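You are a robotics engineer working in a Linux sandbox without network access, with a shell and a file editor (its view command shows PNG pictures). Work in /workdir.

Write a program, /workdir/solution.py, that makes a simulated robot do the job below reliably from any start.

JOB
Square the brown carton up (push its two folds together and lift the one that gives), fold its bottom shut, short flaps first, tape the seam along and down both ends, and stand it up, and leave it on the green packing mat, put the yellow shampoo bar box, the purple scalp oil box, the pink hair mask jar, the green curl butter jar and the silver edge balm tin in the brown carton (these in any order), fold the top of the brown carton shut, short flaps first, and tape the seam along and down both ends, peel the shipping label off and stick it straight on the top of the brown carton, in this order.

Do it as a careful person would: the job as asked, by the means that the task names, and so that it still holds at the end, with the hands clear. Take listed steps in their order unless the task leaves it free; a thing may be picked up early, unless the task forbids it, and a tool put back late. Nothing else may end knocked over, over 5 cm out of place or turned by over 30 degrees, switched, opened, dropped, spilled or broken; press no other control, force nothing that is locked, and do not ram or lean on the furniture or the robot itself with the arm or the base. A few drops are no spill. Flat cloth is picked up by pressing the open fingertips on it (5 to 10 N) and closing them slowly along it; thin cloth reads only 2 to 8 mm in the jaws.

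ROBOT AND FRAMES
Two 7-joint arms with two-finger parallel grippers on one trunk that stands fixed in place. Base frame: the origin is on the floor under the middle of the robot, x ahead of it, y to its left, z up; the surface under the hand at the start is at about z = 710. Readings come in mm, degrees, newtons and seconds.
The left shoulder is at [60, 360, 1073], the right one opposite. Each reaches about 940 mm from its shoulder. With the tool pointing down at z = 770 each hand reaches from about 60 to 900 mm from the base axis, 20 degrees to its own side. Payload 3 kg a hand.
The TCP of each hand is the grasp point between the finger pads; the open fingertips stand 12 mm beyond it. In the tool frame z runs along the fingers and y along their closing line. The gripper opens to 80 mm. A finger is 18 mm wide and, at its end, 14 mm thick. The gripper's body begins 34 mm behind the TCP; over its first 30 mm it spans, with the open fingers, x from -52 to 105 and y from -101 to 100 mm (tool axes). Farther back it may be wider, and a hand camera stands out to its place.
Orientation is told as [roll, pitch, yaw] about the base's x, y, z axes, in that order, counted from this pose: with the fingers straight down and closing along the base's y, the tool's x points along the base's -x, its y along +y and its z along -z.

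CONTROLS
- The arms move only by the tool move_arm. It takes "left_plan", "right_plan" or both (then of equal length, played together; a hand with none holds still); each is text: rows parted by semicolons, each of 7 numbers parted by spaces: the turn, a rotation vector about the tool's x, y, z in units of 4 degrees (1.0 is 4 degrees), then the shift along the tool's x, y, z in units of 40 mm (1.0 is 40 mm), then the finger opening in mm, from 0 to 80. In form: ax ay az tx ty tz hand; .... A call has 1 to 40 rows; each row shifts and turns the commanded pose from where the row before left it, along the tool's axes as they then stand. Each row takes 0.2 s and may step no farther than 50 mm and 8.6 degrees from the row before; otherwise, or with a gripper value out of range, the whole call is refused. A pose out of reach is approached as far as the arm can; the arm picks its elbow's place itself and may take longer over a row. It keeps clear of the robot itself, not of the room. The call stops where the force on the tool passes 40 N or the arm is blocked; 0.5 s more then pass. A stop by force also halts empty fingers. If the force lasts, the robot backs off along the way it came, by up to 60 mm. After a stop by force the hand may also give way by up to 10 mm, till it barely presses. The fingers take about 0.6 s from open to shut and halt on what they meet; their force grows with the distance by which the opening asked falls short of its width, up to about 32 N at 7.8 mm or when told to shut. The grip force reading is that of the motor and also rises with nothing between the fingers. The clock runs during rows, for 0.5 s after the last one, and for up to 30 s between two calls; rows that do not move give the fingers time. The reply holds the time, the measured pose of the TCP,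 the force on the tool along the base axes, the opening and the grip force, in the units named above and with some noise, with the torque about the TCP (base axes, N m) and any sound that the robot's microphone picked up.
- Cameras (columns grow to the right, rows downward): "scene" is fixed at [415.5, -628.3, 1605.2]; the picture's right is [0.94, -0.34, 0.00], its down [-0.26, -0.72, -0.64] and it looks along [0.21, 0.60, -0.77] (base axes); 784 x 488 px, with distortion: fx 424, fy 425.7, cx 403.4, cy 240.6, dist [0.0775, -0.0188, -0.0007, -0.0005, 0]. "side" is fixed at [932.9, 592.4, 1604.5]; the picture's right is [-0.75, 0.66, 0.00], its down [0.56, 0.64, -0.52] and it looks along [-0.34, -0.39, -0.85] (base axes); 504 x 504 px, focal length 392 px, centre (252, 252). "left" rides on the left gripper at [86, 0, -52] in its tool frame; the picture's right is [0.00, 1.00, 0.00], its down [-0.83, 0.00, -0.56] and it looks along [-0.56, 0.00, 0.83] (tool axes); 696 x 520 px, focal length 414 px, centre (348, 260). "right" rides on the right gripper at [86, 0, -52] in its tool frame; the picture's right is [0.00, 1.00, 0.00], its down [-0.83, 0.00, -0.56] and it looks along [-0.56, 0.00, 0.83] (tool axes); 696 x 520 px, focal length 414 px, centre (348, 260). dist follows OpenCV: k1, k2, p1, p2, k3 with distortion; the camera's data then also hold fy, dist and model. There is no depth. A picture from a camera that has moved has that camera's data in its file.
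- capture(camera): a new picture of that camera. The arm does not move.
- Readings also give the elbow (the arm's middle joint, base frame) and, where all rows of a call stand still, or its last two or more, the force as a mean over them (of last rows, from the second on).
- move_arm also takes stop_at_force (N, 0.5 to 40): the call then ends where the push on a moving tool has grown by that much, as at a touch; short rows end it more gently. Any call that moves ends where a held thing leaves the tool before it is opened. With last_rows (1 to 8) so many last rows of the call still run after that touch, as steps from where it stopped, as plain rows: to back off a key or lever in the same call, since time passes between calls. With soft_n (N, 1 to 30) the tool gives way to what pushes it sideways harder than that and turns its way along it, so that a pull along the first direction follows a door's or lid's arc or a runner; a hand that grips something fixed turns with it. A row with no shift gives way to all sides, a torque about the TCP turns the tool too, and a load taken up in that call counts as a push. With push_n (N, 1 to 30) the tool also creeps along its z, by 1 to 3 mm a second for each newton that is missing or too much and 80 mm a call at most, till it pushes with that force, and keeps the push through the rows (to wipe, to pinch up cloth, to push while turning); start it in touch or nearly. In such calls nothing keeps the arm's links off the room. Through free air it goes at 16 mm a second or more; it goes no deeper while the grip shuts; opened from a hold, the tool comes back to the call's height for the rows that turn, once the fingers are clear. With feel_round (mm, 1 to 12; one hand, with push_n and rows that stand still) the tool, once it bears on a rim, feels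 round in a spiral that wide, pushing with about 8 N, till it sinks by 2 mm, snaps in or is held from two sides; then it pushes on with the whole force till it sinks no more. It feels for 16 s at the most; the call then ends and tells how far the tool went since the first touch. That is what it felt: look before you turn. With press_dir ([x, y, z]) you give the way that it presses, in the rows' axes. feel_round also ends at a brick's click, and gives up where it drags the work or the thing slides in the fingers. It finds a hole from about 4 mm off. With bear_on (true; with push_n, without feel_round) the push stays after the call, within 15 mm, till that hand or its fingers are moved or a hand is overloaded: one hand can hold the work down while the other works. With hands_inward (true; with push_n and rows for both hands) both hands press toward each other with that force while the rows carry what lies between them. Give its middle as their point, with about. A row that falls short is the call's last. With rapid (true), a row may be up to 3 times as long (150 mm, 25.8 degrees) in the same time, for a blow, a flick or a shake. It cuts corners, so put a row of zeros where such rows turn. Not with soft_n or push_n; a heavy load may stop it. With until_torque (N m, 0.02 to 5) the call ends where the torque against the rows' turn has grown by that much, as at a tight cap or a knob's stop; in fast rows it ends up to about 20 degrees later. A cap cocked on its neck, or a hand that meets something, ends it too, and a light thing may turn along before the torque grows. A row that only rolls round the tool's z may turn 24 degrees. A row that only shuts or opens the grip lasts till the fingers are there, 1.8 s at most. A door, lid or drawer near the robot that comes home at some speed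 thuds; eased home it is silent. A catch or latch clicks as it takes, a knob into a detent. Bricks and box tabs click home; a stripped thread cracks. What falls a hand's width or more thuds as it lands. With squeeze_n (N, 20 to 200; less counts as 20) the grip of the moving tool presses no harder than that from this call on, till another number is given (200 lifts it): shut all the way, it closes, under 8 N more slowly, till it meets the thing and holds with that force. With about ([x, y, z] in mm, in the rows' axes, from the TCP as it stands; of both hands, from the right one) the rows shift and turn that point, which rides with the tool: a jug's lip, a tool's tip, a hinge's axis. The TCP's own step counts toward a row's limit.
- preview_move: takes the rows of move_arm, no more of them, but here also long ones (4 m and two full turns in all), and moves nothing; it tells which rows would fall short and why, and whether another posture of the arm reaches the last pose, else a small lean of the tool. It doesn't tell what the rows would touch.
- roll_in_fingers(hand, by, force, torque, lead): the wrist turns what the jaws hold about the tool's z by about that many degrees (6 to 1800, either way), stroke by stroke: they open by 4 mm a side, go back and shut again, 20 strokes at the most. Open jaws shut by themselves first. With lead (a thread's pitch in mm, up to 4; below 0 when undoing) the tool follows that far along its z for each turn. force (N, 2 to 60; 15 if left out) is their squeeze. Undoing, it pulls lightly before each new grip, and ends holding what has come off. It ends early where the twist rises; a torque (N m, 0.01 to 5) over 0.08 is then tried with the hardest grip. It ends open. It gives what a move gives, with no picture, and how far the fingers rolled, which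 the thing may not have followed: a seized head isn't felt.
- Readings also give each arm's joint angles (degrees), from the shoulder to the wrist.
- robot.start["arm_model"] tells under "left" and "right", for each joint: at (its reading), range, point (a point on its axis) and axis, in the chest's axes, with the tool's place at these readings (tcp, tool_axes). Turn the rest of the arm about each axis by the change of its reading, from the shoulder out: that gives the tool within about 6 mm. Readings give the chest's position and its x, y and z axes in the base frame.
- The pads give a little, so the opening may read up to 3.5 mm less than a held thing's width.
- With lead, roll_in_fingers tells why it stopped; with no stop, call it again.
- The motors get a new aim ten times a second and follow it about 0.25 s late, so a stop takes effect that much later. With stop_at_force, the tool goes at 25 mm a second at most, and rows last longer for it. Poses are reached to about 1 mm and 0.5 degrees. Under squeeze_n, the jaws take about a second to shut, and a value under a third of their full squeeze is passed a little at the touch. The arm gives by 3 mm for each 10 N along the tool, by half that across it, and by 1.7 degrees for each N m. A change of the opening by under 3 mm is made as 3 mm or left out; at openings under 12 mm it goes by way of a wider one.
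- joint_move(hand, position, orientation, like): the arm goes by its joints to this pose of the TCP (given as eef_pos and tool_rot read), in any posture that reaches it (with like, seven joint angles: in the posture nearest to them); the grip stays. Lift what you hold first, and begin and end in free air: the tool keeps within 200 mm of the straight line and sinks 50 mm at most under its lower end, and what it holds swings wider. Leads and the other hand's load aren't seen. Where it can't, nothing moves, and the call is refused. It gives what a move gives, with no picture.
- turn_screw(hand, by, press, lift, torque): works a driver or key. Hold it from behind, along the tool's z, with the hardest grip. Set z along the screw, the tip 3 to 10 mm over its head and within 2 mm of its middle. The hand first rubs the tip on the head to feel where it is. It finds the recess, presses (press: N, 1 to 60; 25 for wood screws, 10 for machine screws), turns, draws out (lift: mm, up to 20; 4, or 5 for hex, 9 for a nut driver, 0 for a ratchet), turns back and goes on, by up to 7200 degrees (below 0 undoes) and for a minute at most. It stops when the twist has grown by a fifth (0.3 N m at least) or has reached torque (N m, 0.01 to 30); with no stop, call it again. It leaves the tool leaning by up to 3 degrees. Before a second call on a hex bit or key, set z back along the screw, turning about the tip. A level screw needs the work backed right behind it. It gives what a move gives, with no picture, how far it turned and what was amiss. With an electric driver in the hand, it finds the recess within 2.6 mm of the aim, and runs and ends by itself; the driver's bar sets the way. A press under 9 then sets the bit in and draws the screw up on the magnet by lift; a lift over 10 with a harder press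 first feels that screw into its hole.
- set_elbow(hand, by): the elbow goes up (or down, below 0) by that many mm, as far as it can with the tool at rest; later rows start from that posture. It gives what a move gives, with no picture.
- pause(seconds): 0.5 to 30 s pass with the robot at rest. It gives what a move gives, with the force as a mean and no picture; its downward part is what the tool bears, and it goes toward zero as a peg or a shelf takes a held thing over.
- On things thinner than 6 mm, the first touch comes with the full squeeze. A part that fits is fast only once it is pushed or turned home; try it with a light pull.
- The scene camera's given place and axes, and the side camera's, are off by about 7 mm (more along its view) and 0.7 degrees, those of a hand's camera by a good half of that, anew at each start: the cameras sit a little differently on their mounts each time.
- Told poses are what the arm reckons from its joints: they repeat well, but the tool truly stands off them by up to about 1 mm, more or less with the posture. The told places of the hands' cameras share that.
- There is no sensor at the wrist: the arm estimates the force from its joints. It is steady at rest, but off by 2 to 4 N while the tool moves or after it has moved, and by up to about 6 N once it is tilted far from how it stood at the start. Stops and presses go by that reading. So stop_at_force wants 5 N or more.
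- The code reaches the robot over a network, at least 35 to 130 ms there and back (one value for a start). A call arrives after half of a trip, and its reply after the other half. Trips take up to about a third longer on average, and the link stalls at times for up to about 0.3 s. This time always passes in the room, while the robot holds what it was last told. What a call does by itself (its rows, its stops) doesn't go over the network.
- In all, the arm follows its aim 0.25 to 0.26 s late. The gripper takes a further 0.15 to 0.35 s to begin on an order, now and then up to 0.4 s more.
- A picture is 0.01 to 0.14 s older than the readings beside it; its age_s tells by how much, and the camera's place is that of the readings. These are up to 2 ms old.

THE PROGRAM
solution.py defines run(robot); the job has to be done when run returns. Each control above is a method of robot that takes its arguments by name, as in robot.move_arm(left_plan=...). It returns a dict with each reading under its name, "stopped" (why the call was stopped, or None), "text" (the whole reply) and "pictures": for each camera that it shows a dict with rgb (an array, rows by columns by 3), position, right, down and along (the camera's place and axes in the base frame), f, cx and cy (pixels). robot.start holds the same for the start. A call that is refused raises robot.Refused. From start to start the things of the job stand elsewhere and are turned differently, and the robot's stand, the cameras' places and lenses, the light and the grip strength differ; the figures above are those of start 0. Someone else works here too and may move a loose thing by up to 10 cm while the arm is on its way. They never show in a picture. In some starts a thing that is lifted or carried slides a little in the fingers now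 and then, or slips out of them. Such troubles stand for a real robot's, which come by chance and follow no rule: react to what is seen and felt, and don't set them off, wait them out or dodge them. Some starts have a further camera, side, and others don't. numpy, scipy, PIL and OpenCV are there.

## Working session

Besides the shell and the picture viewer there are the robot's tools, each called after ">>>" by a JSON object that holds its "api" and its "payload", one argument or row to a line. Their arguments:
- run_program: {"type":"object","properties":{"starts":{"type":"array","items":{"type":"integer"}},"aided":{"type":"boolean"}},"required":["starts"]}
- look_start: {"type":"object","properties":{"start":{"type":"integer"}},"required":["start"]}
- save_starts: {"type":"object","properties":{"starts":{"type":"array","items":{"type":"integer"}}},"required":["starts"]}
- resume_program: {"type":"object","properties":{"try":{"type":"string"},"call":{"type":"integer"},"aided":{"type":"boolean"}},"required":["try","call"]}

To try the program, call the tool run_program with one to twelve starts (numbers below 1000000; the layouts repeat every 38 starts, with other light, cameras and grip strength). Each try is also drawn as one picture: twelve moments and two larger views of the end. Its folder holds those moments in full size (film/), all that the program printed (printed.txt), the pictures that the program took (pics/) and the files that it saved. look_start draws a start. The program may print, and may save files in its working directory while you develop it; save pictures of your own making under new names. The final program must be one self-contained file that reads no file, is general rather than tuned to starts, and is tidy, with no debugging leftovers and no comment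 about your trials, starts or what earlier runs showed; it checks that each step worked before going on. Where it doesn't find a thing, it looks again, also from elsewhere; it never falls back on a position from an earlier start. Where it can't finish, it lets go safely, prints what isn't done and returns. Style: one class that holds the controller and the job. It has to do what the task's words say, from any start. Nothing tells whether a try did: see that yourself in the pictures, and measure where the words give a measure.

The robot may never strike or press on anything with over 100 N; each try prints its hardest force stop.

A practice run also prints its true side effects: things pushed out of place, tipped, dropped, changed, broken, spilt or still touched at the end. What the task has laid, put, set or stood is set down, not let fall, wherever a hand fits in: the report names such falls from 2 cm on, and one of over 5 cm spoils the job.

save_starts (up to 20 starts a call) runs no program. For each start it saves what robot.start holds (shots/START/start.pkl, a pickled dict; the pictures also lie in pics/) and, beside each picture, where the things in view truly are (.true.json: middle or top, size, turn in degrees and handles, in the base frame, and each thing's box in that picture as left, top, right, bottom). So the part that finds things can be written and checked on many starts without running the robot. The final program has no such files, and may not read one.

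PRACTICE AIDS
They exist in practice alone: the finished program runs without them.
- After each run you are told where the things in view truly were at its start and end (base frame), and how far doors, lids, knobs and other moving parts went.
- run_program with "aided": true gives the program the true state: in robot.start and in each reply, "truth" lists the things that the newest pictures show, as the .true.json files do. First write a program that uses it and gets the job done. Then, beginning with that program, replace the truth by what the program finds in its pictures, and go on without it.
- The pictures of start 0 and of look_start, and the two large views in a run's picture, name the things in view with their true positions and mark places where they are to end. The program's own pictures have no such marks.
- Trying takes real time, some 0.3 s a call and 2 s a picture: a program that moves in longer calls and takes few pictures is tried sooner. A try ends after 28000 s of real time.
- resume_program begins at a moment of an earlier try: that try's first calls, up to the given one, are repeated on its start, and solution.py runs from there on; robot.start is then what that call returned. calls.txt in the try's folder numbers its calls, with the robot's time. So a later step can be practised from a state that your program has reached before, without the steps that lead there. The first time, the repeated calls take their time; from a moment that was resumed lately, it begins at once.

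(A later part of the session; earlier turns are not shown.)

View /workdir/v/a.png

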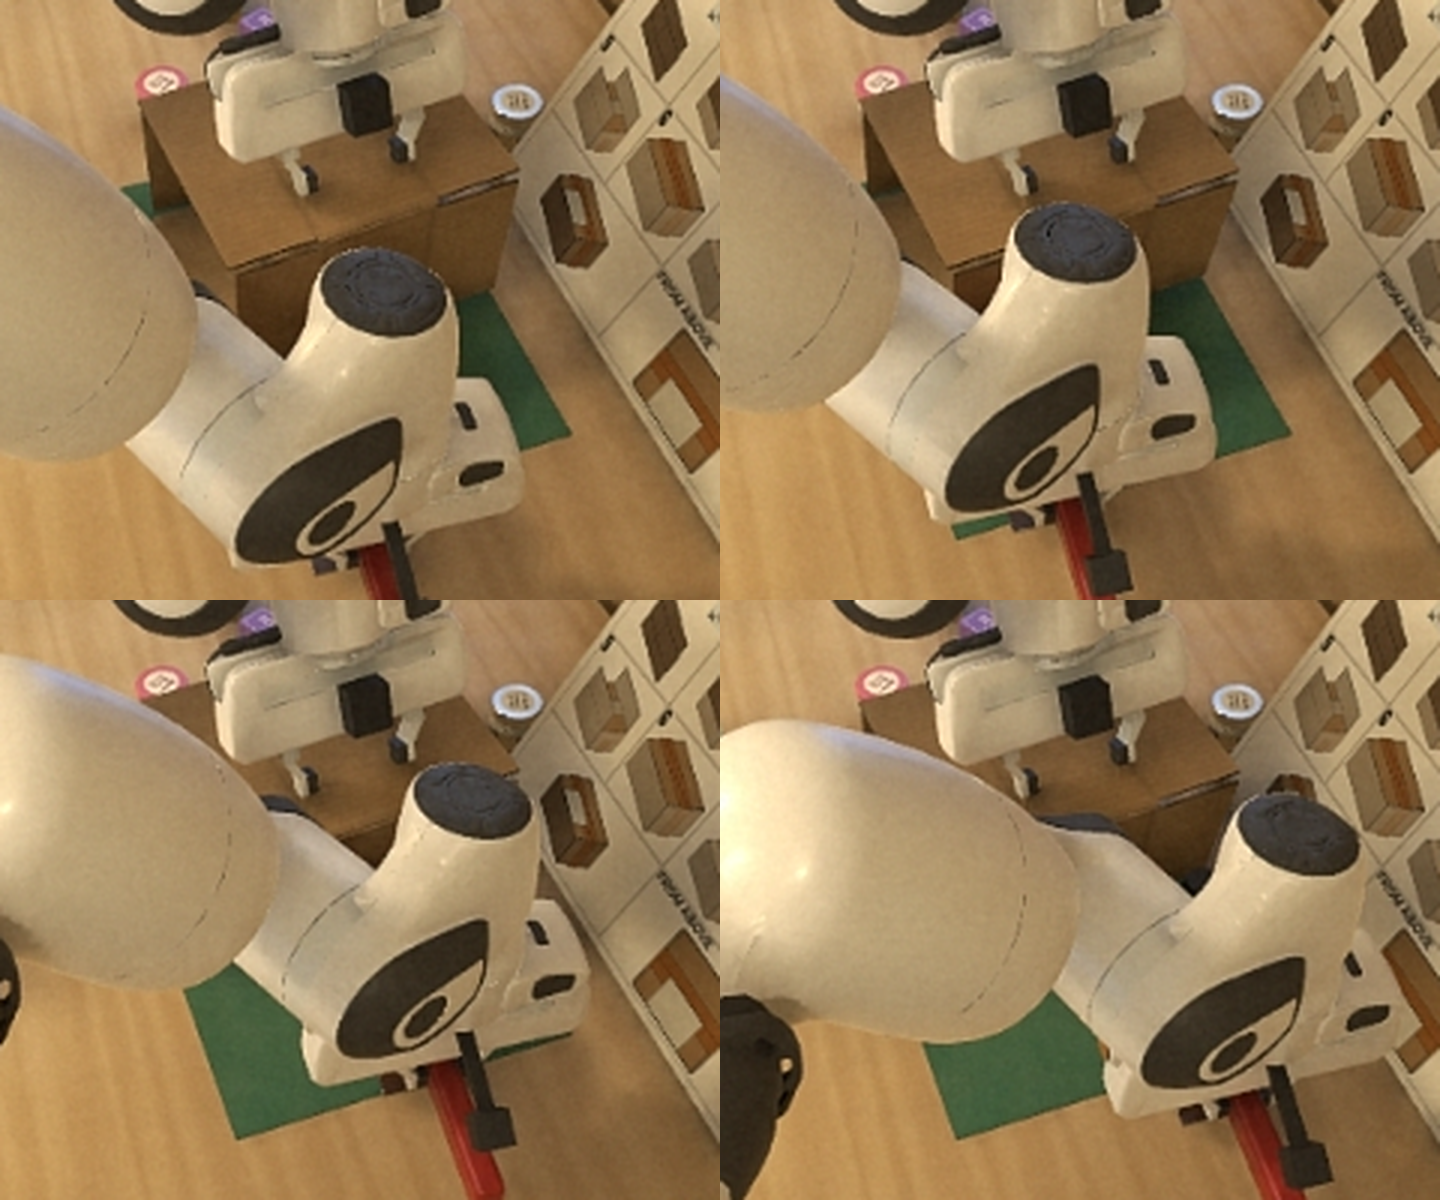

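```bash
cd /workdir; ls; ls dev runs; cat dev/motion.py dev/dbg.py dev/e10.py
```

```text
dev
pics
runs
shots
solution.py
start0
v
dev:
base0.py
dbg.py
e1.py
e10.py
e2.py
e3.py
e4.py
e5.py
e6.py
e7.py
e8.py
e9.py
kin.py
mont.py
motion.py
ortho.py

runs:
003_start0
004_start0
005_start0
006_start0
007_start0
008_start0
009_start0
010_start0
011_start0
012_start0
013_start0
import numpy as np
import cv2
from scipy.spatial.transform import Rotation

HANDS = ('left', 'right')
DOWN = np.diag([-1.0, 1.0, -1.0, 1.0])


def turn(axis, degrees):
    T = np.eye(4)
    T[:3, :3] = Rotation.from_euler(axis, degrees, degrees=True).as_matrix()
    return T


def shift(x, y, z):
    T = np.eye(4)
    T[:3, 3] = x, y, z
    return T


def rx(a): return turn('x', a)
def ry(a): return turn('y', a)
def rz(a): return turn('z', a)
inv = np.linalg.inv


def sind(a): return np.sin(np.radians(a))
def cosd(a): return np.cos(np.radians(a))


def angle_between(A, B):
    return np.degrees(Rotation.from_matrix(A[:3, :3].T @ B[:3, :3]).magnitude())


def blend(A, B, t):
    T = shift(*(A[:3, 3] * (1 - t) + B[:3, 3] * t))
    T[:3, :3] = A[:3, :3] @ Rotation.from_rotvec(t * Rotation.from_matrix(A[:3, :3].T @ B[:3, :3]).as_rotvec()).as_matrix()
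    return T


class Base:
    def __init__(self, robot):
        self.robot = robot
        self.now = robot.start
        self.aim = {h: self.tool(h) for h in HANDS}
        self.jaws = {h: float(np.clip(round(self.now[h + '_opening']), 0, 80)) for h in HANDS}

    def tool(self, hand):
        roll, pitch, yaw = self.now[hand + '_tool_rot']
        return shift(*self.now[hand + '_eef_pos']) @ rz(yaw) @ ry(pitch) @ rx(roll) @ DOWN

    def force(self, hand):
        return np.array(self.now[hand + '_force'])

    def move(self, left=None, right=None, jaws=None, step=45.0, swing=8.0, rest=0, **options):
        paths = {h: [p] if isinstance(p, np.ndarray) else list(p) for h, p in zip(HANDS, (left, right)) if p is not None}
        self.jaws.update(jaws or {})
        for h in jaws or {}:
            paths.setdefault(h, [self.aim[h]])
        legs = max(len(p) for p in paths.values())
        poses = {h: [self.aim[h]] for h in paths}
        for k in range(legs):
            ends = {h: (poses[h][-1], p[min(k, len(p) - 1)]) for h, p in paths.items()}
            n = int(np.ceil(max(max(np.linalg.norm(a[:3, 3] - b[:3, 3]) / step, angle_between(a, b) / swing, 0.5) for a, b in ends.values())))
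            for h, (a, b) in ends.items():
                poses[h] += [blend(a, b, (i + 1) / n) for i in range(n)]
        for p in poses.values():
            p += [p[-1]] * rest
        count = len(next(iter(poses.values()))) - 1
        for first in range(0, count, 40):
            last = min(first + 40, count)
            plans = {h + '_plan': '; '.join(self.row(p[i], p[i + 1], self.jaws[h]) for i in range(first, last)) for h, p in poses.items()}
            self.now = self.robot.move_arm(**plans, **options)
            short = False
            for h, p in poses.items():
                gap = np.linalg.norm(self.tool(h)[:3, 3] - p[last][:3, 3])
                lost = self.now['stopped'] or gap > 3 + 0.5 * np.linalg.norm(self.force(h)) or 'short' in self.now['text']
                self.aim[h] = self.tool(h) if lost else p[last]
                short = short or bool(lost)
            if short:
                return False
        return True

    @staticmethod
    def row(a, b, opening):
        d = inv(a) @ b
        values = np.r_[np.degrees(Rotation.from_matrix(d[:3, :3]).as_rotvec()) / 4, d[:3, 3] / 40, opening]
        return ' '.join('%.6f' % v for v in values)

import pickle, time
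class Dbg:
    def thing(s, name):
        for t in s.now.get('truth') or []:
            if t['name'] == name: return t
    def tr(s, pre=''):
        out = []
        for t in s.now.get('truth') or []:
            n = t['name']
            if n == 'brown carton': out.append('C%s y%s t%s' % (t['centre'], t['yaw'], t['tilt']))
            elif 'now' in t: out.append(''.join(w[0] for w in n.split()[2:]).replace('f', 'F', 0) + '=%.1f' % t['now'])
            elif n == 'red tape gun': out.append('G%s y%s t%s' % (t['centre'], t['yaw'], t['tilt']))
            elif n == 'shipping label' and getattr(s, 'showlabel', 0): out.append('L%s y%s t%s %s' % (t['centre'], t['yaw'], t['tilt'], t['foot_top_z']))
        print('   T', pre, ' '.join(sorted(out)))
    def st(s, pre='', hands=HANDS, q=False):
        o = []
        for h in hands:
            M = s.tool(h)
            o.append('%s %s e%s F%s op%.1f' % (h[0].upper(), np.round(M[:3, 3]).astype(int), np.round(M[:3, 3] - s.aim[h][:3, 3], 1), np.round(s.force(h), 1), s.now[h + '_opening']) + (' q%s' % np.round(s.now[h + '_joint angles']).astype(int) if q else ''))
        extra = [l for l in s.now['text'].split('\n') if not any(l.startswith(k) for k in ('left_', 'right_', 'time', 'chest', 'left joints', 'right joints', 'stops so'))]
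        print(pre, 't%.0f' % s.now['time_s'], ' | '.join(o).replace('  ', ' '), ' '.join(extra)[:260])
    def snap(s, cam, name):
        s.now = r = s.robot.capture(camera=cam)
        p = r['pictures'][cam]
        cv2.imwrite(name + '.png', np.asarray(p['rgb'])[:, :, ::-1])
        pickle.dump({'pic': {k: p[k] for k in p}, 'truth': r.get('truth')}, open(name + '.pkl', 'wb'))
    def eye(s, eye, at, yaw):
        a = np.array(at, float) - eye; a /= np.linalg.norm(a)
        r = rz(yaw)[:3, 1]; r = r - a * (r @ a); r /= np.linalg.norm(r)
        T = shift(*eye); T[:3, :3] = np.array([r, np.cross(a, r), a]).T
        Cm = shift(86, 0, -52); Cm[:3, :3] = np.array([[0, 1, 0], [-0.8271, 0, -0.5621], [-0.5621, 0, 0.8271]]).T
        return T @ inv(Cm)
class X(Base, Dbg): pass
def run(robot):
    b = X(robot)
    C = shift(676, 112, 712) @ rz(5)
    b.move(shift(0, 40, 60) @ b.aim['left'], shift(0, -20, 60) @ b.aim['right'])
    G = shift(620, -250, 739)
    grip = shift(-42, -17, 0) @ DOWN
    b.move(shift(0, 0, 160) @ b.aim['left'], G @ shift(0, 0, 130) @ grip, jaws={'left': 70, 'right': 44})
    b.move(C @ shift(0, -60, 200) @ rx(-20) @ rz(-90) @ DOWN, G @ grip); b.st('at handle')
    b.move(right=G @ grip, rest=3); b.st('still')
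    b.move(jaws={'right': 0}, rest=4); b.st('shut'); print(b.now['right_grasp_force'], b.now['right_moment'])
    b.move(right=G @ shift(0, 0, 50) @ grip, step=15, rest=4); b.st('lift'); print(b.now['right_moment']); b.tr()
    b.snap('right', 'r0'); b.tr()
    b.move(C @ shift(0, -60, 157 + 14.3 - 7) @ rx(-20) @ rz(-90) @ DOWN, step=10); b.st('hold')
    roller = shift(142, -52, 0)
    def gun(x, gap, phi):
        return C @ shift(x, -108.5 - 12 - gap, 78) @ rz(90 - phi) @ inv(roller) @ grip
    b.move(right=[shift(-100, 0, 0) @ b.aim['right'], gun(-45, 30, 10)], step=25); b.st('near', q=True); b.tr()
    b.snap('scene', 'c0')
    for gap in (8, 4, 2, 0, -2, -4, -6, -8, -10):
        b.move(right=gun(-45, gap, 10), step=10); b.st('gap %d' % gap, ['right']); print(b.now['right_moment'])
    b.tr(); b.snap('scene', 'c1')
    for x in (-30, -10, 10, 30):
        b.move(right=gun(x, -10, 10), step=5); b.st('x %d' % x, ['right']); print(b.now['right_moment']); b.tr()
    b.snap('scene', 'c2')
    for gap in (0, 15, 40):
        b.move(right=gun(30 + gap, gap, 10), step=5); b.st('away %d' % gap, ['right']); print(b.now['right_moment']); b.tr()
    b.snap('scene', 'c3'); b.snap('right', 'r3'); b.snap('side', 's3')
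    print([t for t in b.now['truth'] if 'tape' in t['name']])
```

```bash
cd /workdir; ls runs/013_start0 runs/013_start0/film runs/013_start0/pics; cat dev/kin.py dev/ortho.py dev/mont.py; cat dev/e5.py dev/e7.py dev/e8.py dev/base0.py
```

```text
runs/013_start0:
c0.pkl
c0.png
c1.pkl
c1.png
c2.pkl
c2.png
c3.pkl
c3.png
calls.txt
film
film.png
pics
printed.txt
r0.pkl
r0.png
r3.pkl
r3.png
s3.pkl
s3.png
solution.py

runs/013_start0/film:
00_53s.png
01_53s.png
02_58s.png
03_63s.png
04_71s.png
05_71s.png
06_76s.png
07_79s.png
08_85s.png
09_85s.png
10_90s.png
11_91s.png

runs/013_start0/pics:
052_scene.json
052_scene.png
061_right.json
061_right.png
065_scene.json
065_scene.png
076_scene.json
076_scene.png
082_scene.json
082_scene.png
086_scene.json
086_scene.png
087_right.json
087_right.png
088_side.json
088_side.png
import numpy as np, pickle
from scipy.spatial.transform import Rotation as Rot
def skew(a): return np.array([[0,-a[2],a[1]],[a[2],0,-a[0]],[-a[1],a[0],0]])
class Arm:
    def __init__(s, m, chest):
        s.at=np.array(m['at']); s.lo,s.hi=np.array(m['range']).T
        s.pt=np.array(m['point'])+chest; s.ax=np.array(m['axis']); s.ax/=np.linalg.norm(s.ax,axis=1)[:,None]
        s.K=[skew(a) for a in s.ax]; s.K2=[k@k for k in s.K]
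        s.tcp=np.array(m['tcp'])+chest; s.R=Rot.from_matrix(np.array(m['tool_axes']).T).as_matrix()
    def fk(s,q):
        R=np.eye(3); t=np.zeros(3); P=np.zeros((7,3)); A=np.zeros((7,3))
        d=np.radians(q-s.at)
        for i in range(7):
            P[i]=R@s.pt[i]+t; A[i]=R@s.ax[i]
            R=R@(np.eye(3)+np.sin(d[i])*s.K[i]+(1-np.cos(d[i]))*s.K2[i]); t=P[i]-R@s.pt[i]
        T=np.eye(4); T[:3,:3]=R@s.R; T[:3,3]=R@s.tcp+t
        return T,P,A
    def ik(s,T,q,ref=None,it=60,margin=4):
        q=np.array(q,float); mid=(s.lo+s.hi)/2; half=(s.hi-s.lo)/2
        for k in range(it):
            F,P,A=s.fk(q)
            e=np.r_[(T[:3,3]-F[:3,3])/300,Rot.from_matrix(T[:3,:3]@F[:3,:3].T).as_rotvec()]
            J=np.vstack([np.cross(A,F[:3,3]-P).T/300,A.T])
            n=np.linalg.norm(e)
            if n>0.4: e*=0.4/n
            g=-((q-mid)/half)**7*0.3
            if ref is not None: g=g+np.radians(ref-q)*0.05
            free=np.ones(7)
            for _ in range(3):
                Jf=J*free
                Ji=Jf.T@np.linalg.inv(Jf@Jf.T+1e-4*np.eye(6))
                dq=Ji@e+(np.eye(7)-Ji@Jf)@(g*free)*(k<it-8)
                qn=q+np.degrees(dq); bad=((qn<s.lo+margin)|(qn>s.hi-margin))&(free>0)
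                if not bad.any(): break
                q=np.where(bad,np.clip(qn,s.lo+margin,s.hi-margin),q); free[bad]=0
            q=np.clip(q+np.degrees(dq)*free,s.lo+margin,s.hi-margin)
            if n<1e-3 and np.abs(dq).max()<3e-3: break
        F,P,A=s.fk(q)
        return q,np.linalg.norm(T[:3,3]-F[:3,3]),np.degrees(Rot.from_matrix(T[:3,:3]@F[:3,:3].T).magnitude())
_s=pickle.load(open('/workdir/shots/0/start.pkl','rb'))
ARM={h:Arm(_s['arm_model'][h],np.array(_s['chest position'])) for h in ('left','right')}
import pickle, numpy as np, cv2, json
def load(f):
    if f.endswith('.pkl'): return pickle.load(open(f,'rb'))['pic']
    p=json.load(open(f[:-4]+'.json')); p['rgb']=cv2.imread(f)[:,:,::-1].copy(); return p
def proj(p,P):
    d=np.asarray(P,float)-p['position']
    z=d@np.asarray(p['along']); x=d@np.asarray(p['right'])/z; y=d@np.asarray(p['down'])/z
    if 'dist' in p:
        k1,k2,p1,p2,k3=p['dist']; r2=x*x+y*y; k=1+k1*r2+k2*r2**2+k3*r2**3
        x,y=x*k+2*p1*x*y+p2*(r2+2*x*x), y*k+p1*(r2+2*y*y)+2*p2*x*y
    return np.stack([p['cx']+p['f']*x,p['cy']+p.get('fy',p['f'])*y],-1)
def ortho(p,o,U,V,ur,vr,s,grid=20):
    u=np.arange(ur[0],ur[1],1/s); v=np.arange(vr[1],vr[0],-1/s)
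    uu,vv=np.meshgrid(u,v)
    P=np.asarray(o,float)+uu[...,None]*np.asarray(U,float)+vv[...,None]*np.asarray(V,float)
    q=(proj(p,P)-0.5).astype(np.float32)
    im=cv2.remap(np.asarray(p['rgb'])[:,:,::-1].copy(),q[...,0],q[...,1],cv2.INTER_CUBIC)
    im=np.clip(255*(im/255.)**0.7,0,255).astype(np.uint8)
    if grid:
        ov=im.copy()
        for a in range(int(np.ceil(ur[0]/grid))*grid,int(ur[1]),grid):
            c=int(round((a-ur[0])*s)); cv2.line(ov,(c,0),(c,im.shape[0]),(255,255,0),1); 
        for a in range(int(np.ceil(vr[0]/grid))*grid,int(vr[1]),grid):
            r=int(round((vr[1]-a)*s)); cv2.line(ov,(0,r),(im.shape[1],r),(255,255,0),1)
        im=cv2.addWeighted(im,0.7,ov,0.3,0)
        for a in range(int(np.ceil(ur[0]/grid))*grid,int(ur[1]),grid):
            cv2.putText(im,str(a),(int((a-ur[0])*s)+2,12),0,0.38,(255,255,255),1)
        for a in range(int(np.ceil(vr[0]/grid))*grid,int(vr[1]),grid):
            cv2.putText(im,str(a),(2,int((vr[1]-a)*s)-2),0,0.38,(255,255,255),1)
    return im
import sys
from PIL import Image, ImageDraw
# usage: mont.py out cols scale rot files...
out,cols,scale,rot=sys.argv[1],int(sys.argv[2]),float(sys.argv[3]),int(sys.argv[4])
ims=[]
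for f in sys.argv[5:]:
    im=Image.open(f).convert('RGB')
    if rot: im=im.rotate(rot,expand=True)
    im=im.resize((int(im.width*scale),int(im.height*scale)),Image.LANCZOS)
    ImageDraw.Draw(im).text((4,4),f.split('/')[-1],fill=(0,255,255))
    ims.append(im)
w=max(i.width for i in ims);h=max(i.height for i in ims)
W=Image.new('RGB',(w*cols,h*((len(ims)+cols-1)//cols)))
for i,im in enumerate(ims): W.paste(im,((i%cols)*w,(i//cols)*h))
W.save(out)
def run(robot):
    b = B(robot)
    def frame():
        c = b.thing('brown carton')
        return pose([c['centre'][0], c['centre'][1], 712], rz(c['yaw'] + 90))
    def tip(C, y, z, tilt, yaw, side):
        # lower inner edge of the finger tips at y, z
        Rm = rx(-side * tilt) @ rz(yaw) @ DOWN
        half = 9 if yaw else 14
        inner = rx(-side * tilt) @ [0, -side * half, -12]
        return C @ pose(np.array([0, y, z]) - inner, Rm)
    C = frame()
    b.go(right=tip(C, -265, 200, 0, 90, -1), gr=40, quiet=True)
    b.go(left=tip(C, 115, 200, 0, -90, 1), gl=40, quiet=True)
    for name, tl, zl, tr, zr, lift, yl, yr in (('vert', 0, 0.7, 0, 2, 8, -90, 90), ('long walls', 0, 0.7, -8, 2, 8, -90, 90), ('edge', -10, 3.5, -10, 8.7, 8, -90, 90),
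                                              ('back', 0, 0.7, 0, 2, 8, 0, 0)):
        C = frame(); g = 40 if yl else 0
        if not yl:
            b.go(left=tip(C, 115, 120, tl, -90, 1), right=tip(C, -262, 120, tr, 90, -1), quiet=True)
            b.go(left=tip(C, 115, 120, tl, yl, 1), right=tip(C, -262, 120, tr, yr, -1), quiet=True)
        b.go(left=tip(C, 112, 30, tl, yl, 1), right=tip(C, -262, 30, tr, yr, -1), gl=g, gr=g, quiet=True)
        b.go(left=tip(C, 107, zl, tl, yl, 1), right=tip(C, -257, zr, tr, yr, -1), step=10, quiet=True)
        print(name)
        for k, (d, h) in enumerate(((1.5, 0), (3, lift), (5, lift), (7, lift), (9, lift), (9, lift + 10))):
            b.go(left=tip(C, 105 - d, zl, tl, yl, 1), right=tip(C, -255 + d, zr + h, tr, yr, -1), step=4, quiet=True)
            c = b.thing('brown carton')
            print('  ', d, h, 'theta', b.theta(), c['centre'], c['tilt'], b.r['left_force'], b.r['right_force'], b.r['left_eef_pos'], b.r['right_eef_pos'])
            if b.r['stopped']: break
        if b.theta() > 4: break
        b.go(left=tip(C, 108, zl, tl, yl, 1), right=tip(C, -258, zr, tr, yr, -1), step=10, quiet=True)
    b.snap('right', 'r1'); b.snap('left', 'l1'); b.tr()
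def run(robot):
    b = B(robot); b.grip = {'left': 40, 'right': 40}
    def tip(C, y, z, tilt, yaw, side, up=0):
        Rm = rx(-side * tilt) @ rz(yaw) @ DOWN
        inner = rx(-side * tilt) @ [0, -side * 9, -12 + up]
        return C @ pose(np.array([0, y, z]) - inner, Rm)
    C = pose([675, 122, 712], rz(5))
    b.cmd = {'left': tip(C, 96, 0.7, 0, -90, 1), 'right': tip(C, -246, 20, 0, 90, -1)}
    def rep(n):
        c = b.thing('brown carton')
        print('  ', n, 'theta', b.theta(), c and c['centre'], c and c['tilt'], b.r['left_force'], b.r['right_force'], b.r['left_eef_pos'], b.r['right_eef_pos'])
    def at(th, psi, d, lam, rho=0):
        p = np.radians(psi); a = np.radians(th - psi)
        A = np.array([-105 + 3.5 * np.sin(p) * 0, 3.5])
        D = A + 210 * np.array([np.cos(p), np.sin(p)]); Bp = A + 150 * np.array([-np.cos(a), np.sin(a)])
        e = 3.5 * np.sin(min(np.radians(th), np.pi / 2)) - d
        b.go(left=tip(C, D[0] + e, D[1], lam, -90, 1, 3 + min(psi, 4)), right=tip(C, Bp[0] - e, Bp[1], rho, 90, -1, 7), step=8, quiet=True)
        rep((th, psi, d))
    for a in ((14, 0, 5, 0), (22, 0, 2, 0), (32, 0, 1, 0), (45, 6, 1, 5), (60, 15, 1, 10), (75, 25, 0, 15), (90, 35, 0, 20), (100, 40, 0, 24), (110, 45, 0, 28), (120, 50, 0, 32)):
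        at(*a)
    b.snap('scene', 'c0'); b.snap('side', 's0')
    for a in ((110, 45, 0, 32), (100, 35, 0, 32), (95, 25, 0, 32), (90, 15, 0, 34), (85, 8, 0, 34), (80, 4, -5, 30), (78, 4, -15, 30)):
        at(*a)
    b.snap('right', 'r1'); b.snap('left', 'l1'); b.snap('scene', 'c1'); b.snap('side', 's1'); b.tr()
def run(robot):
    b = B(robot); b.grip = {'left': 40, 'right': 40}
    def tip(C, y, z, tilt, yaw, side, up=0):
        Rm = rx(-side * tilt) @ rz(yaw) @ DOWN
        inner = rx(-side * tilt) @ [0, -side * 9, -12 + up]
        return C @ pose(np.array([0, y, z]) - inner, Rm)
    C = pose([675, 122, 712], rz(5))
    def rep(n):
        c = b.thing('brown carton')
        print('  ', n, 'theta', b.theta(), c and c['centre'], c and c['tilt'], b.r['left_force'], b.r['right_force'], b.r['left_eef_pos'], b.r['right_eef_pos'])
    def at(th, psi, d, lam, rho=0):
        p = np.radians(psi); a = np.radians(th - psi)
        A = np.array([-105 + 3.5 * np.sin(p) * 0, 3.5])
        D = A + 210 * np.array([np.cos(p), np.sin(p)]); Bp = A + 150 * np.array([-np.cos(a), np.sin(a)])
        e = 3.5 * np.sin(min(np.radians(th), np.pi / 2)) - d
        b.go(left=tip(C, D[0] + e, D[1], lam, -90, 1, 3 + min(psi, 4)), right=tip(C, Bp[0] - e, Bp[1], rho, 90, -1, 7), step=10, quiet=True)
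        rep((th, psi, d))
    at(130, 55, 0, 36, 10); at(134, 57, 0, 38, 14)
    b.r = robot.pause(seconds=3); rep('wait')
    for a in ((125, 50, -1, 36, 5), (115, 42, -1, 34), (108, 34, -1, 34), (102, 26, -1, 34), (97, 18, -1, 34), (93, 11, -1, 34), (90, 6, -2, 34)):
        at(*a)
    b.go(left=pose([0, 10, 0], np.eye(3)) @ b.cmd['left'], quiet=True); rep('l')
    for k in range(3):
        b.go(right=pose([0, -22, -2], np.eye(3)) @ b.cmd['right'], quiet=True, step=8); rep('r')
    b.r = robot.pause(seconds=5); rep('wait')
    b.snap('scene', 'c1'); b.tr()
import time, json, pickle
import numpy as np
from scipy.spatial.transform import Rotation as Rot
import cv2

DOWN = np.diag([-1.0, 1.0, -1.0])
def rx(a): return Rot.from_euler('x', a, degrees=True).as_matrix()
def ry(a): return Rot.from_euler('y', a, degrees=True).as_matrix()
def rz(a): return Rot.from_euler('z', a, degrees=True).as_matrix()
def pose(p, R):
    T = np.eye(4); T[:3, :3] = R; T[:3, 3] = p; return T
def unit(v):
    v = np.asarray(v, float); return v / np.linalg.norm(v)
def rpy(r, p, y): return rz(y) @ ry(p) @ rx(r) @ DOWN
CAM = pose([86, 0, -52], np.array([[0, 1, 0], [-0.8271, 0, -0.5621], [-0.5621, 0, 0.8271]]).T)

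class B:
    def __init__(s, robot):
        s.robot = robot; s.r = robot.start; s.n = 0
        s.grip = {h: 80.0 for h in ('left', 'right')}
        s.cmd = {h: s.meas(h) for h in ('left', 'right')}
        s.t0 = time.time()
    def meas(s, h):
        return pose(s.r[h + '_eef_pos'], rpy(*s.r[h + '_tool_rot']))
    def rows(s, T0, T1, n, g):
        out = []
        rv = Rot.from_matrix(T0[:3, :3].T @ T1[:3, :3]).as_rotvec()
        prev = T0
        for i in range(1, n + 1):
            T = pose(T0[:3, 3] + (T1[:3, 3] - T0[:3, 3]) * i / n, T0[:3, :3] @ Rot.from_rotvec(rv * i / n).as_matrix())
            d = np.linalg.inv(prev) @ T
            out.append(list(np.degrees(Rot.from_matrix(d[:3, :3]).as_rotvec()) / 4) + list(d[:3, 3] / 40) + [g])
            prev = T
        return out
    def go(s, left=None, right=None, gl=None, gr=None, step=40, astep=8, nmin=1, hold=0, quiet=False, **kw):
        tg = {h: T for h, T in (('left', left), ('right', right)) if T is not None}
        if gl is not None: s.grip['left'] = gl; tg.setdefault('left', s.cmd['left'])
        if gr is not None: s.grip['right'] = gr; tg.setdefault('right', s.cmd['right'])
        n = nmin
        for h, T in tg.items():
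            n = max(n, int(np.ceil(np.linalg.norm(T[:3, 3] - s.cmd[h][:3, 3]) / step)),
                    int(np.ceil(np.degrees(Rot.from_matrix(s.cmd[h][:3, :3].T @ T[:3, :3]).magnitude()) / astep)))
        plans = {h: s.rows(s.cmd[h], T, n, s.grip[h]) + [[0] * 6 + [s.grip[h]]] * hold for h, T in tg.items()}
        n += hold
        for k in range(0, n, 40):
            a = {h + '_plan': '; '.join(' '.join('%.5f' % v for v in r) for r in p[k:k + 40]) for h, p in plans.items()}
            t = time.time()
            s.r = s.robot.move_arm(**a, **kw)
            if s.r['stopped']: break
        for h, T in tg.items():
            M = s.meas(h)
            s.cmd[h] = M if s.r['stopped'] or np.linalg.norm(M[:3, 3] - T[:3, 3]) > 2 + 0.3 * np.linalg.norm(s.r[h + '_force']) else T
            if not quiet or s.r['stopped']: print('go', h, np.round(T[:3, 3], 1), 'err', np.round(M[:3, 3] - T[:3, 3], 1), 'a%.1f' % np.degrees(Rot.from_matrix(M[:3, :3].T @ T[:3, :3]).magnitude()), 'F', s.r[h + '_force'], 'op', s.r[h + '_opening'], 'q', np.round(s.r[h + '_joint angles']).astype(int), s.r['stopped'] or '', 'real %.1f' % (time.time() - t), 't', s.r['time_s'])
        return s.r
    def view(s, eye, at, yaw):
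        a = unit(np.array(at, float) - eye)
        r = rz(yaw) @ [0, 1, 0]; r = unit(r - a * (r @ a))
        return pose(eye, np.array([r, np.cross(a, r), a]).T) @ np.linalg.inv(CAM)
    def tr(s, pre=''):
        out = []
        for t in s.r.get('truth') or []:
            n = t['name']
            if n == 'brown carton': out.append('C%s y%s t%s' % (t['centre'], t['yaw'], t['tilt']))
            elif 'now' in t: out.append(''.join(w[:2] for w in n.split()[2:]) + '=%.1f' % t['now'])
            elif n == 'red tape gun': out.append('G%s y%s t%s' % (t['centre'], t['yaw'], t['tilt']))
        print('   ', pre, ' '.join(sorted(out)))
    def thing(s, name):
        for t in s.r.get('truth') or []:
            if t['name'] == name: return t
    def theta(s):
        for t in s.r.get('truth') or []:
            if t['name'] in ('brown carton right wall', 'brown carton left wall'): return t['now']
            if t['name'] == 'brown carton back wall': return 180 - t['now']
    def snap(s, cam, name):
        t = time.time()
        r = s.robot.capture(camera=cam)
        p = r['pictures'][cam]; s.r = r
        cv2.imwrite(name + '.png', np.asarray(p['rgb'])[:, :, ::-1])
        pickle.dump({'pic': {k: p[k] for k in p}, 'truth': r.get('truth')}, open(name + '.pkl', 'wb'))
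        print('snap', name, 'real %.1f' % (time.time() - t))
        return r
```

```bash
cd /workdir; python3 dev/mont.py v/a.png 2 1.2 0 runs/013_start0/r3.png runs/013_start0/s3.png; cat runs/013_start0/printed.txt | tail -40
```

```text
[-0.16, -0.18, -0.05]
gap 4 t73 R [ 592 -197 790] e[ 0.8 -0.6 0.2] F[-1.3 -0.8 -6.3] op21.8 
[-0.17, -0.25, -0.07]
gap 2 t74 R [ 592 -195 790] e[ 0.7 -1.  0.2] F[-0.8 -1.8 -5.9] op21.8 
[-0.06, -0.24, -0.1]
gap 0 t75 R [ 592 -194 790] e[ 1. -2.2 -0.1] F[-0.9 -3.7 -4.9] op21.8 
[-0.1, -0.24, -0.23]
gap -2 t76 R [ 591 -194 790] e[ 0.7 -3.4 -0.2] F[-0.6 -6.1 -4.9] op21.8 
[-0.06, -0.22, -0.34]
gap -4 t76 R [ 591 -193 790] e[ 0.5 -4.4 0.3] F[ 0.2 -8.8 -4.4] op21.8 
[-0.07, -0.09, -0.44]
gap -6 t77 R [ 591 -191 790] e[ 1.2 -5.1 -0.5] F[ -1.4 -10.4 -5.7] op21.8 
[-0.12, -0.21, -0.55]
gap -8 t78 R [ 592 -189 790] e[ 1.4 -5. -0.2] F[-0.2 -8.9 -5.9] op21.8 
[-0.24, -0.12, -0.51]
gap -10 t79 R [ 591 -185 790] e[ 1. -2.8 -0.2] F[-1.1 -3.7 -7.2] op21.8 
[-0.38, -0.22, -0.29]
   T  C[676.0, 131.0, 714.0] y-86.0 t0 G[578.0, -144.0, 789.0] y84.0 t1 bbf=0.0 btf=0.0 bw=99.9 ftf=0.1 lw=80.1 rbf=-0.0 rtf=-0.0 rw=80.1
x -30 t80 R [ 606 -184 790] e[ 0.8 -3.4 -0.3] F[-0.2 -6.8 -5.6] op21.8 
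[-0.22, -0.06, -0.24]
   T  C[675.0, 132.0, 714.0] y-86.0 t0 G[592.0, -143.0, 788.0] y85.0 t1 bbf=0.0 btf=0.0 bw=100.7 ftf=0.1 lw=79.3 rbf=-0.0 rtf=-0.0 rw=79.3
x -10 t82 R [ 625 -182 789] e[ 0.6 -2.8 -0.8] F[-0.8 -5.8 -5.8] op21.8 
[-0.34, -0.21, -0.29]
   T  C[675.0, 133.0, 714.0] y-86.0 t0 G[612.0, -141.0, 788.0] y85.0 t1 bbf=0.0 btf=0.0 bw=101.0 ftf=0.1 lw=79.0 rbf=-0.0 rtf=-0.0 rw=79.0
x 10 t83 R [ 645 -180 789] e[ 0.3 -2.7 -1. ] F[-1.5 -3.3 -5.5] op21.8 
[-0.69, -0.22, -0.31]
   T  C[675.0, 134.0, 714.0] y-85.0 t0 G[632.0, -139.0, 788.0] y85.0 t1 bbf=0.0 btf=0.0 bw=101.3 ftf=0.1 lw=78.7 rbf=-0.0 rtf=-0.0 rw=78.7
x 30 t85 R [ 665 -178 789] e[ 0.1 -2.7 -1. ] F[-2.6 -5.1 -7.5] op21.8 
[-0.45, -0.22, -0.07]
   T  C[675.0, 134.0, 714.0] y-85.0 t0 G[652.0, -138.0, 788.0] y85.0 t1 bbf=0.0 btf=0.0 bw=101.5 ftf=0.1 lw=78.5 rbf=-0.0 rtf=-0.0 rw=78.5
away 0 t86 R [ 666 -186 791] e[0.6 0.2 0.7] F[-0.5 -1.7 -6.1] op21.8 
[-0.16, 0.0, 0.02]
   T  C[675.0, 134.0, 714.0] y-85.0 t0 G[652.0, -145.0, 790.0] y85.0 t1 bbf=0.0 btf=0.0 bw=102.0 fbf=0.1 ftf=0.1 lw=78.0 rtf=-0.0 rw=78.0
away 15 t88 R [ 683 -199 790] e[1.1 0.6 0.2] F[ 1.2 0.6 -4.4] op21.8 
[-0.37, 0.06, -0.06]
   T  C[675.0, 134.0, 714.0] y-85.0 t0 G[669.0, -158.0, 789.0] y85.0 t1 bbf=0.0 btf=0.0 bw=102.1 fbf=0.1 ftf=0.1 lw=77.9 rtf=-0.0 rw=77.9
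away 40 t90 R [ 710 -221 790] e[0.8 0.7 0.5] F[ 0.  1.2 -5.4] op21.8 
[-0.41, -0.01, -0.08]
   T  C[675.0, 134.0, 714.0] y-85.0 t0 G[696.0, -181.0, 789.0] y85.0 t1 bbf=0.0 btf=0.0 bw=102.1 ftf=0.1 lw=77.9 rtf=-0.0 rw=77.9
[{'name': 'red tape gun', 'centre': [696.0, -181.0, 789.0], 'size': [307.0, 125.0, 58.0], 'yaw': 85.0, 'tilt': 1, 'foot_top_z': [758.0, 821.0], 'handles': [[706.0, -275.0, 791.0]]}]
```

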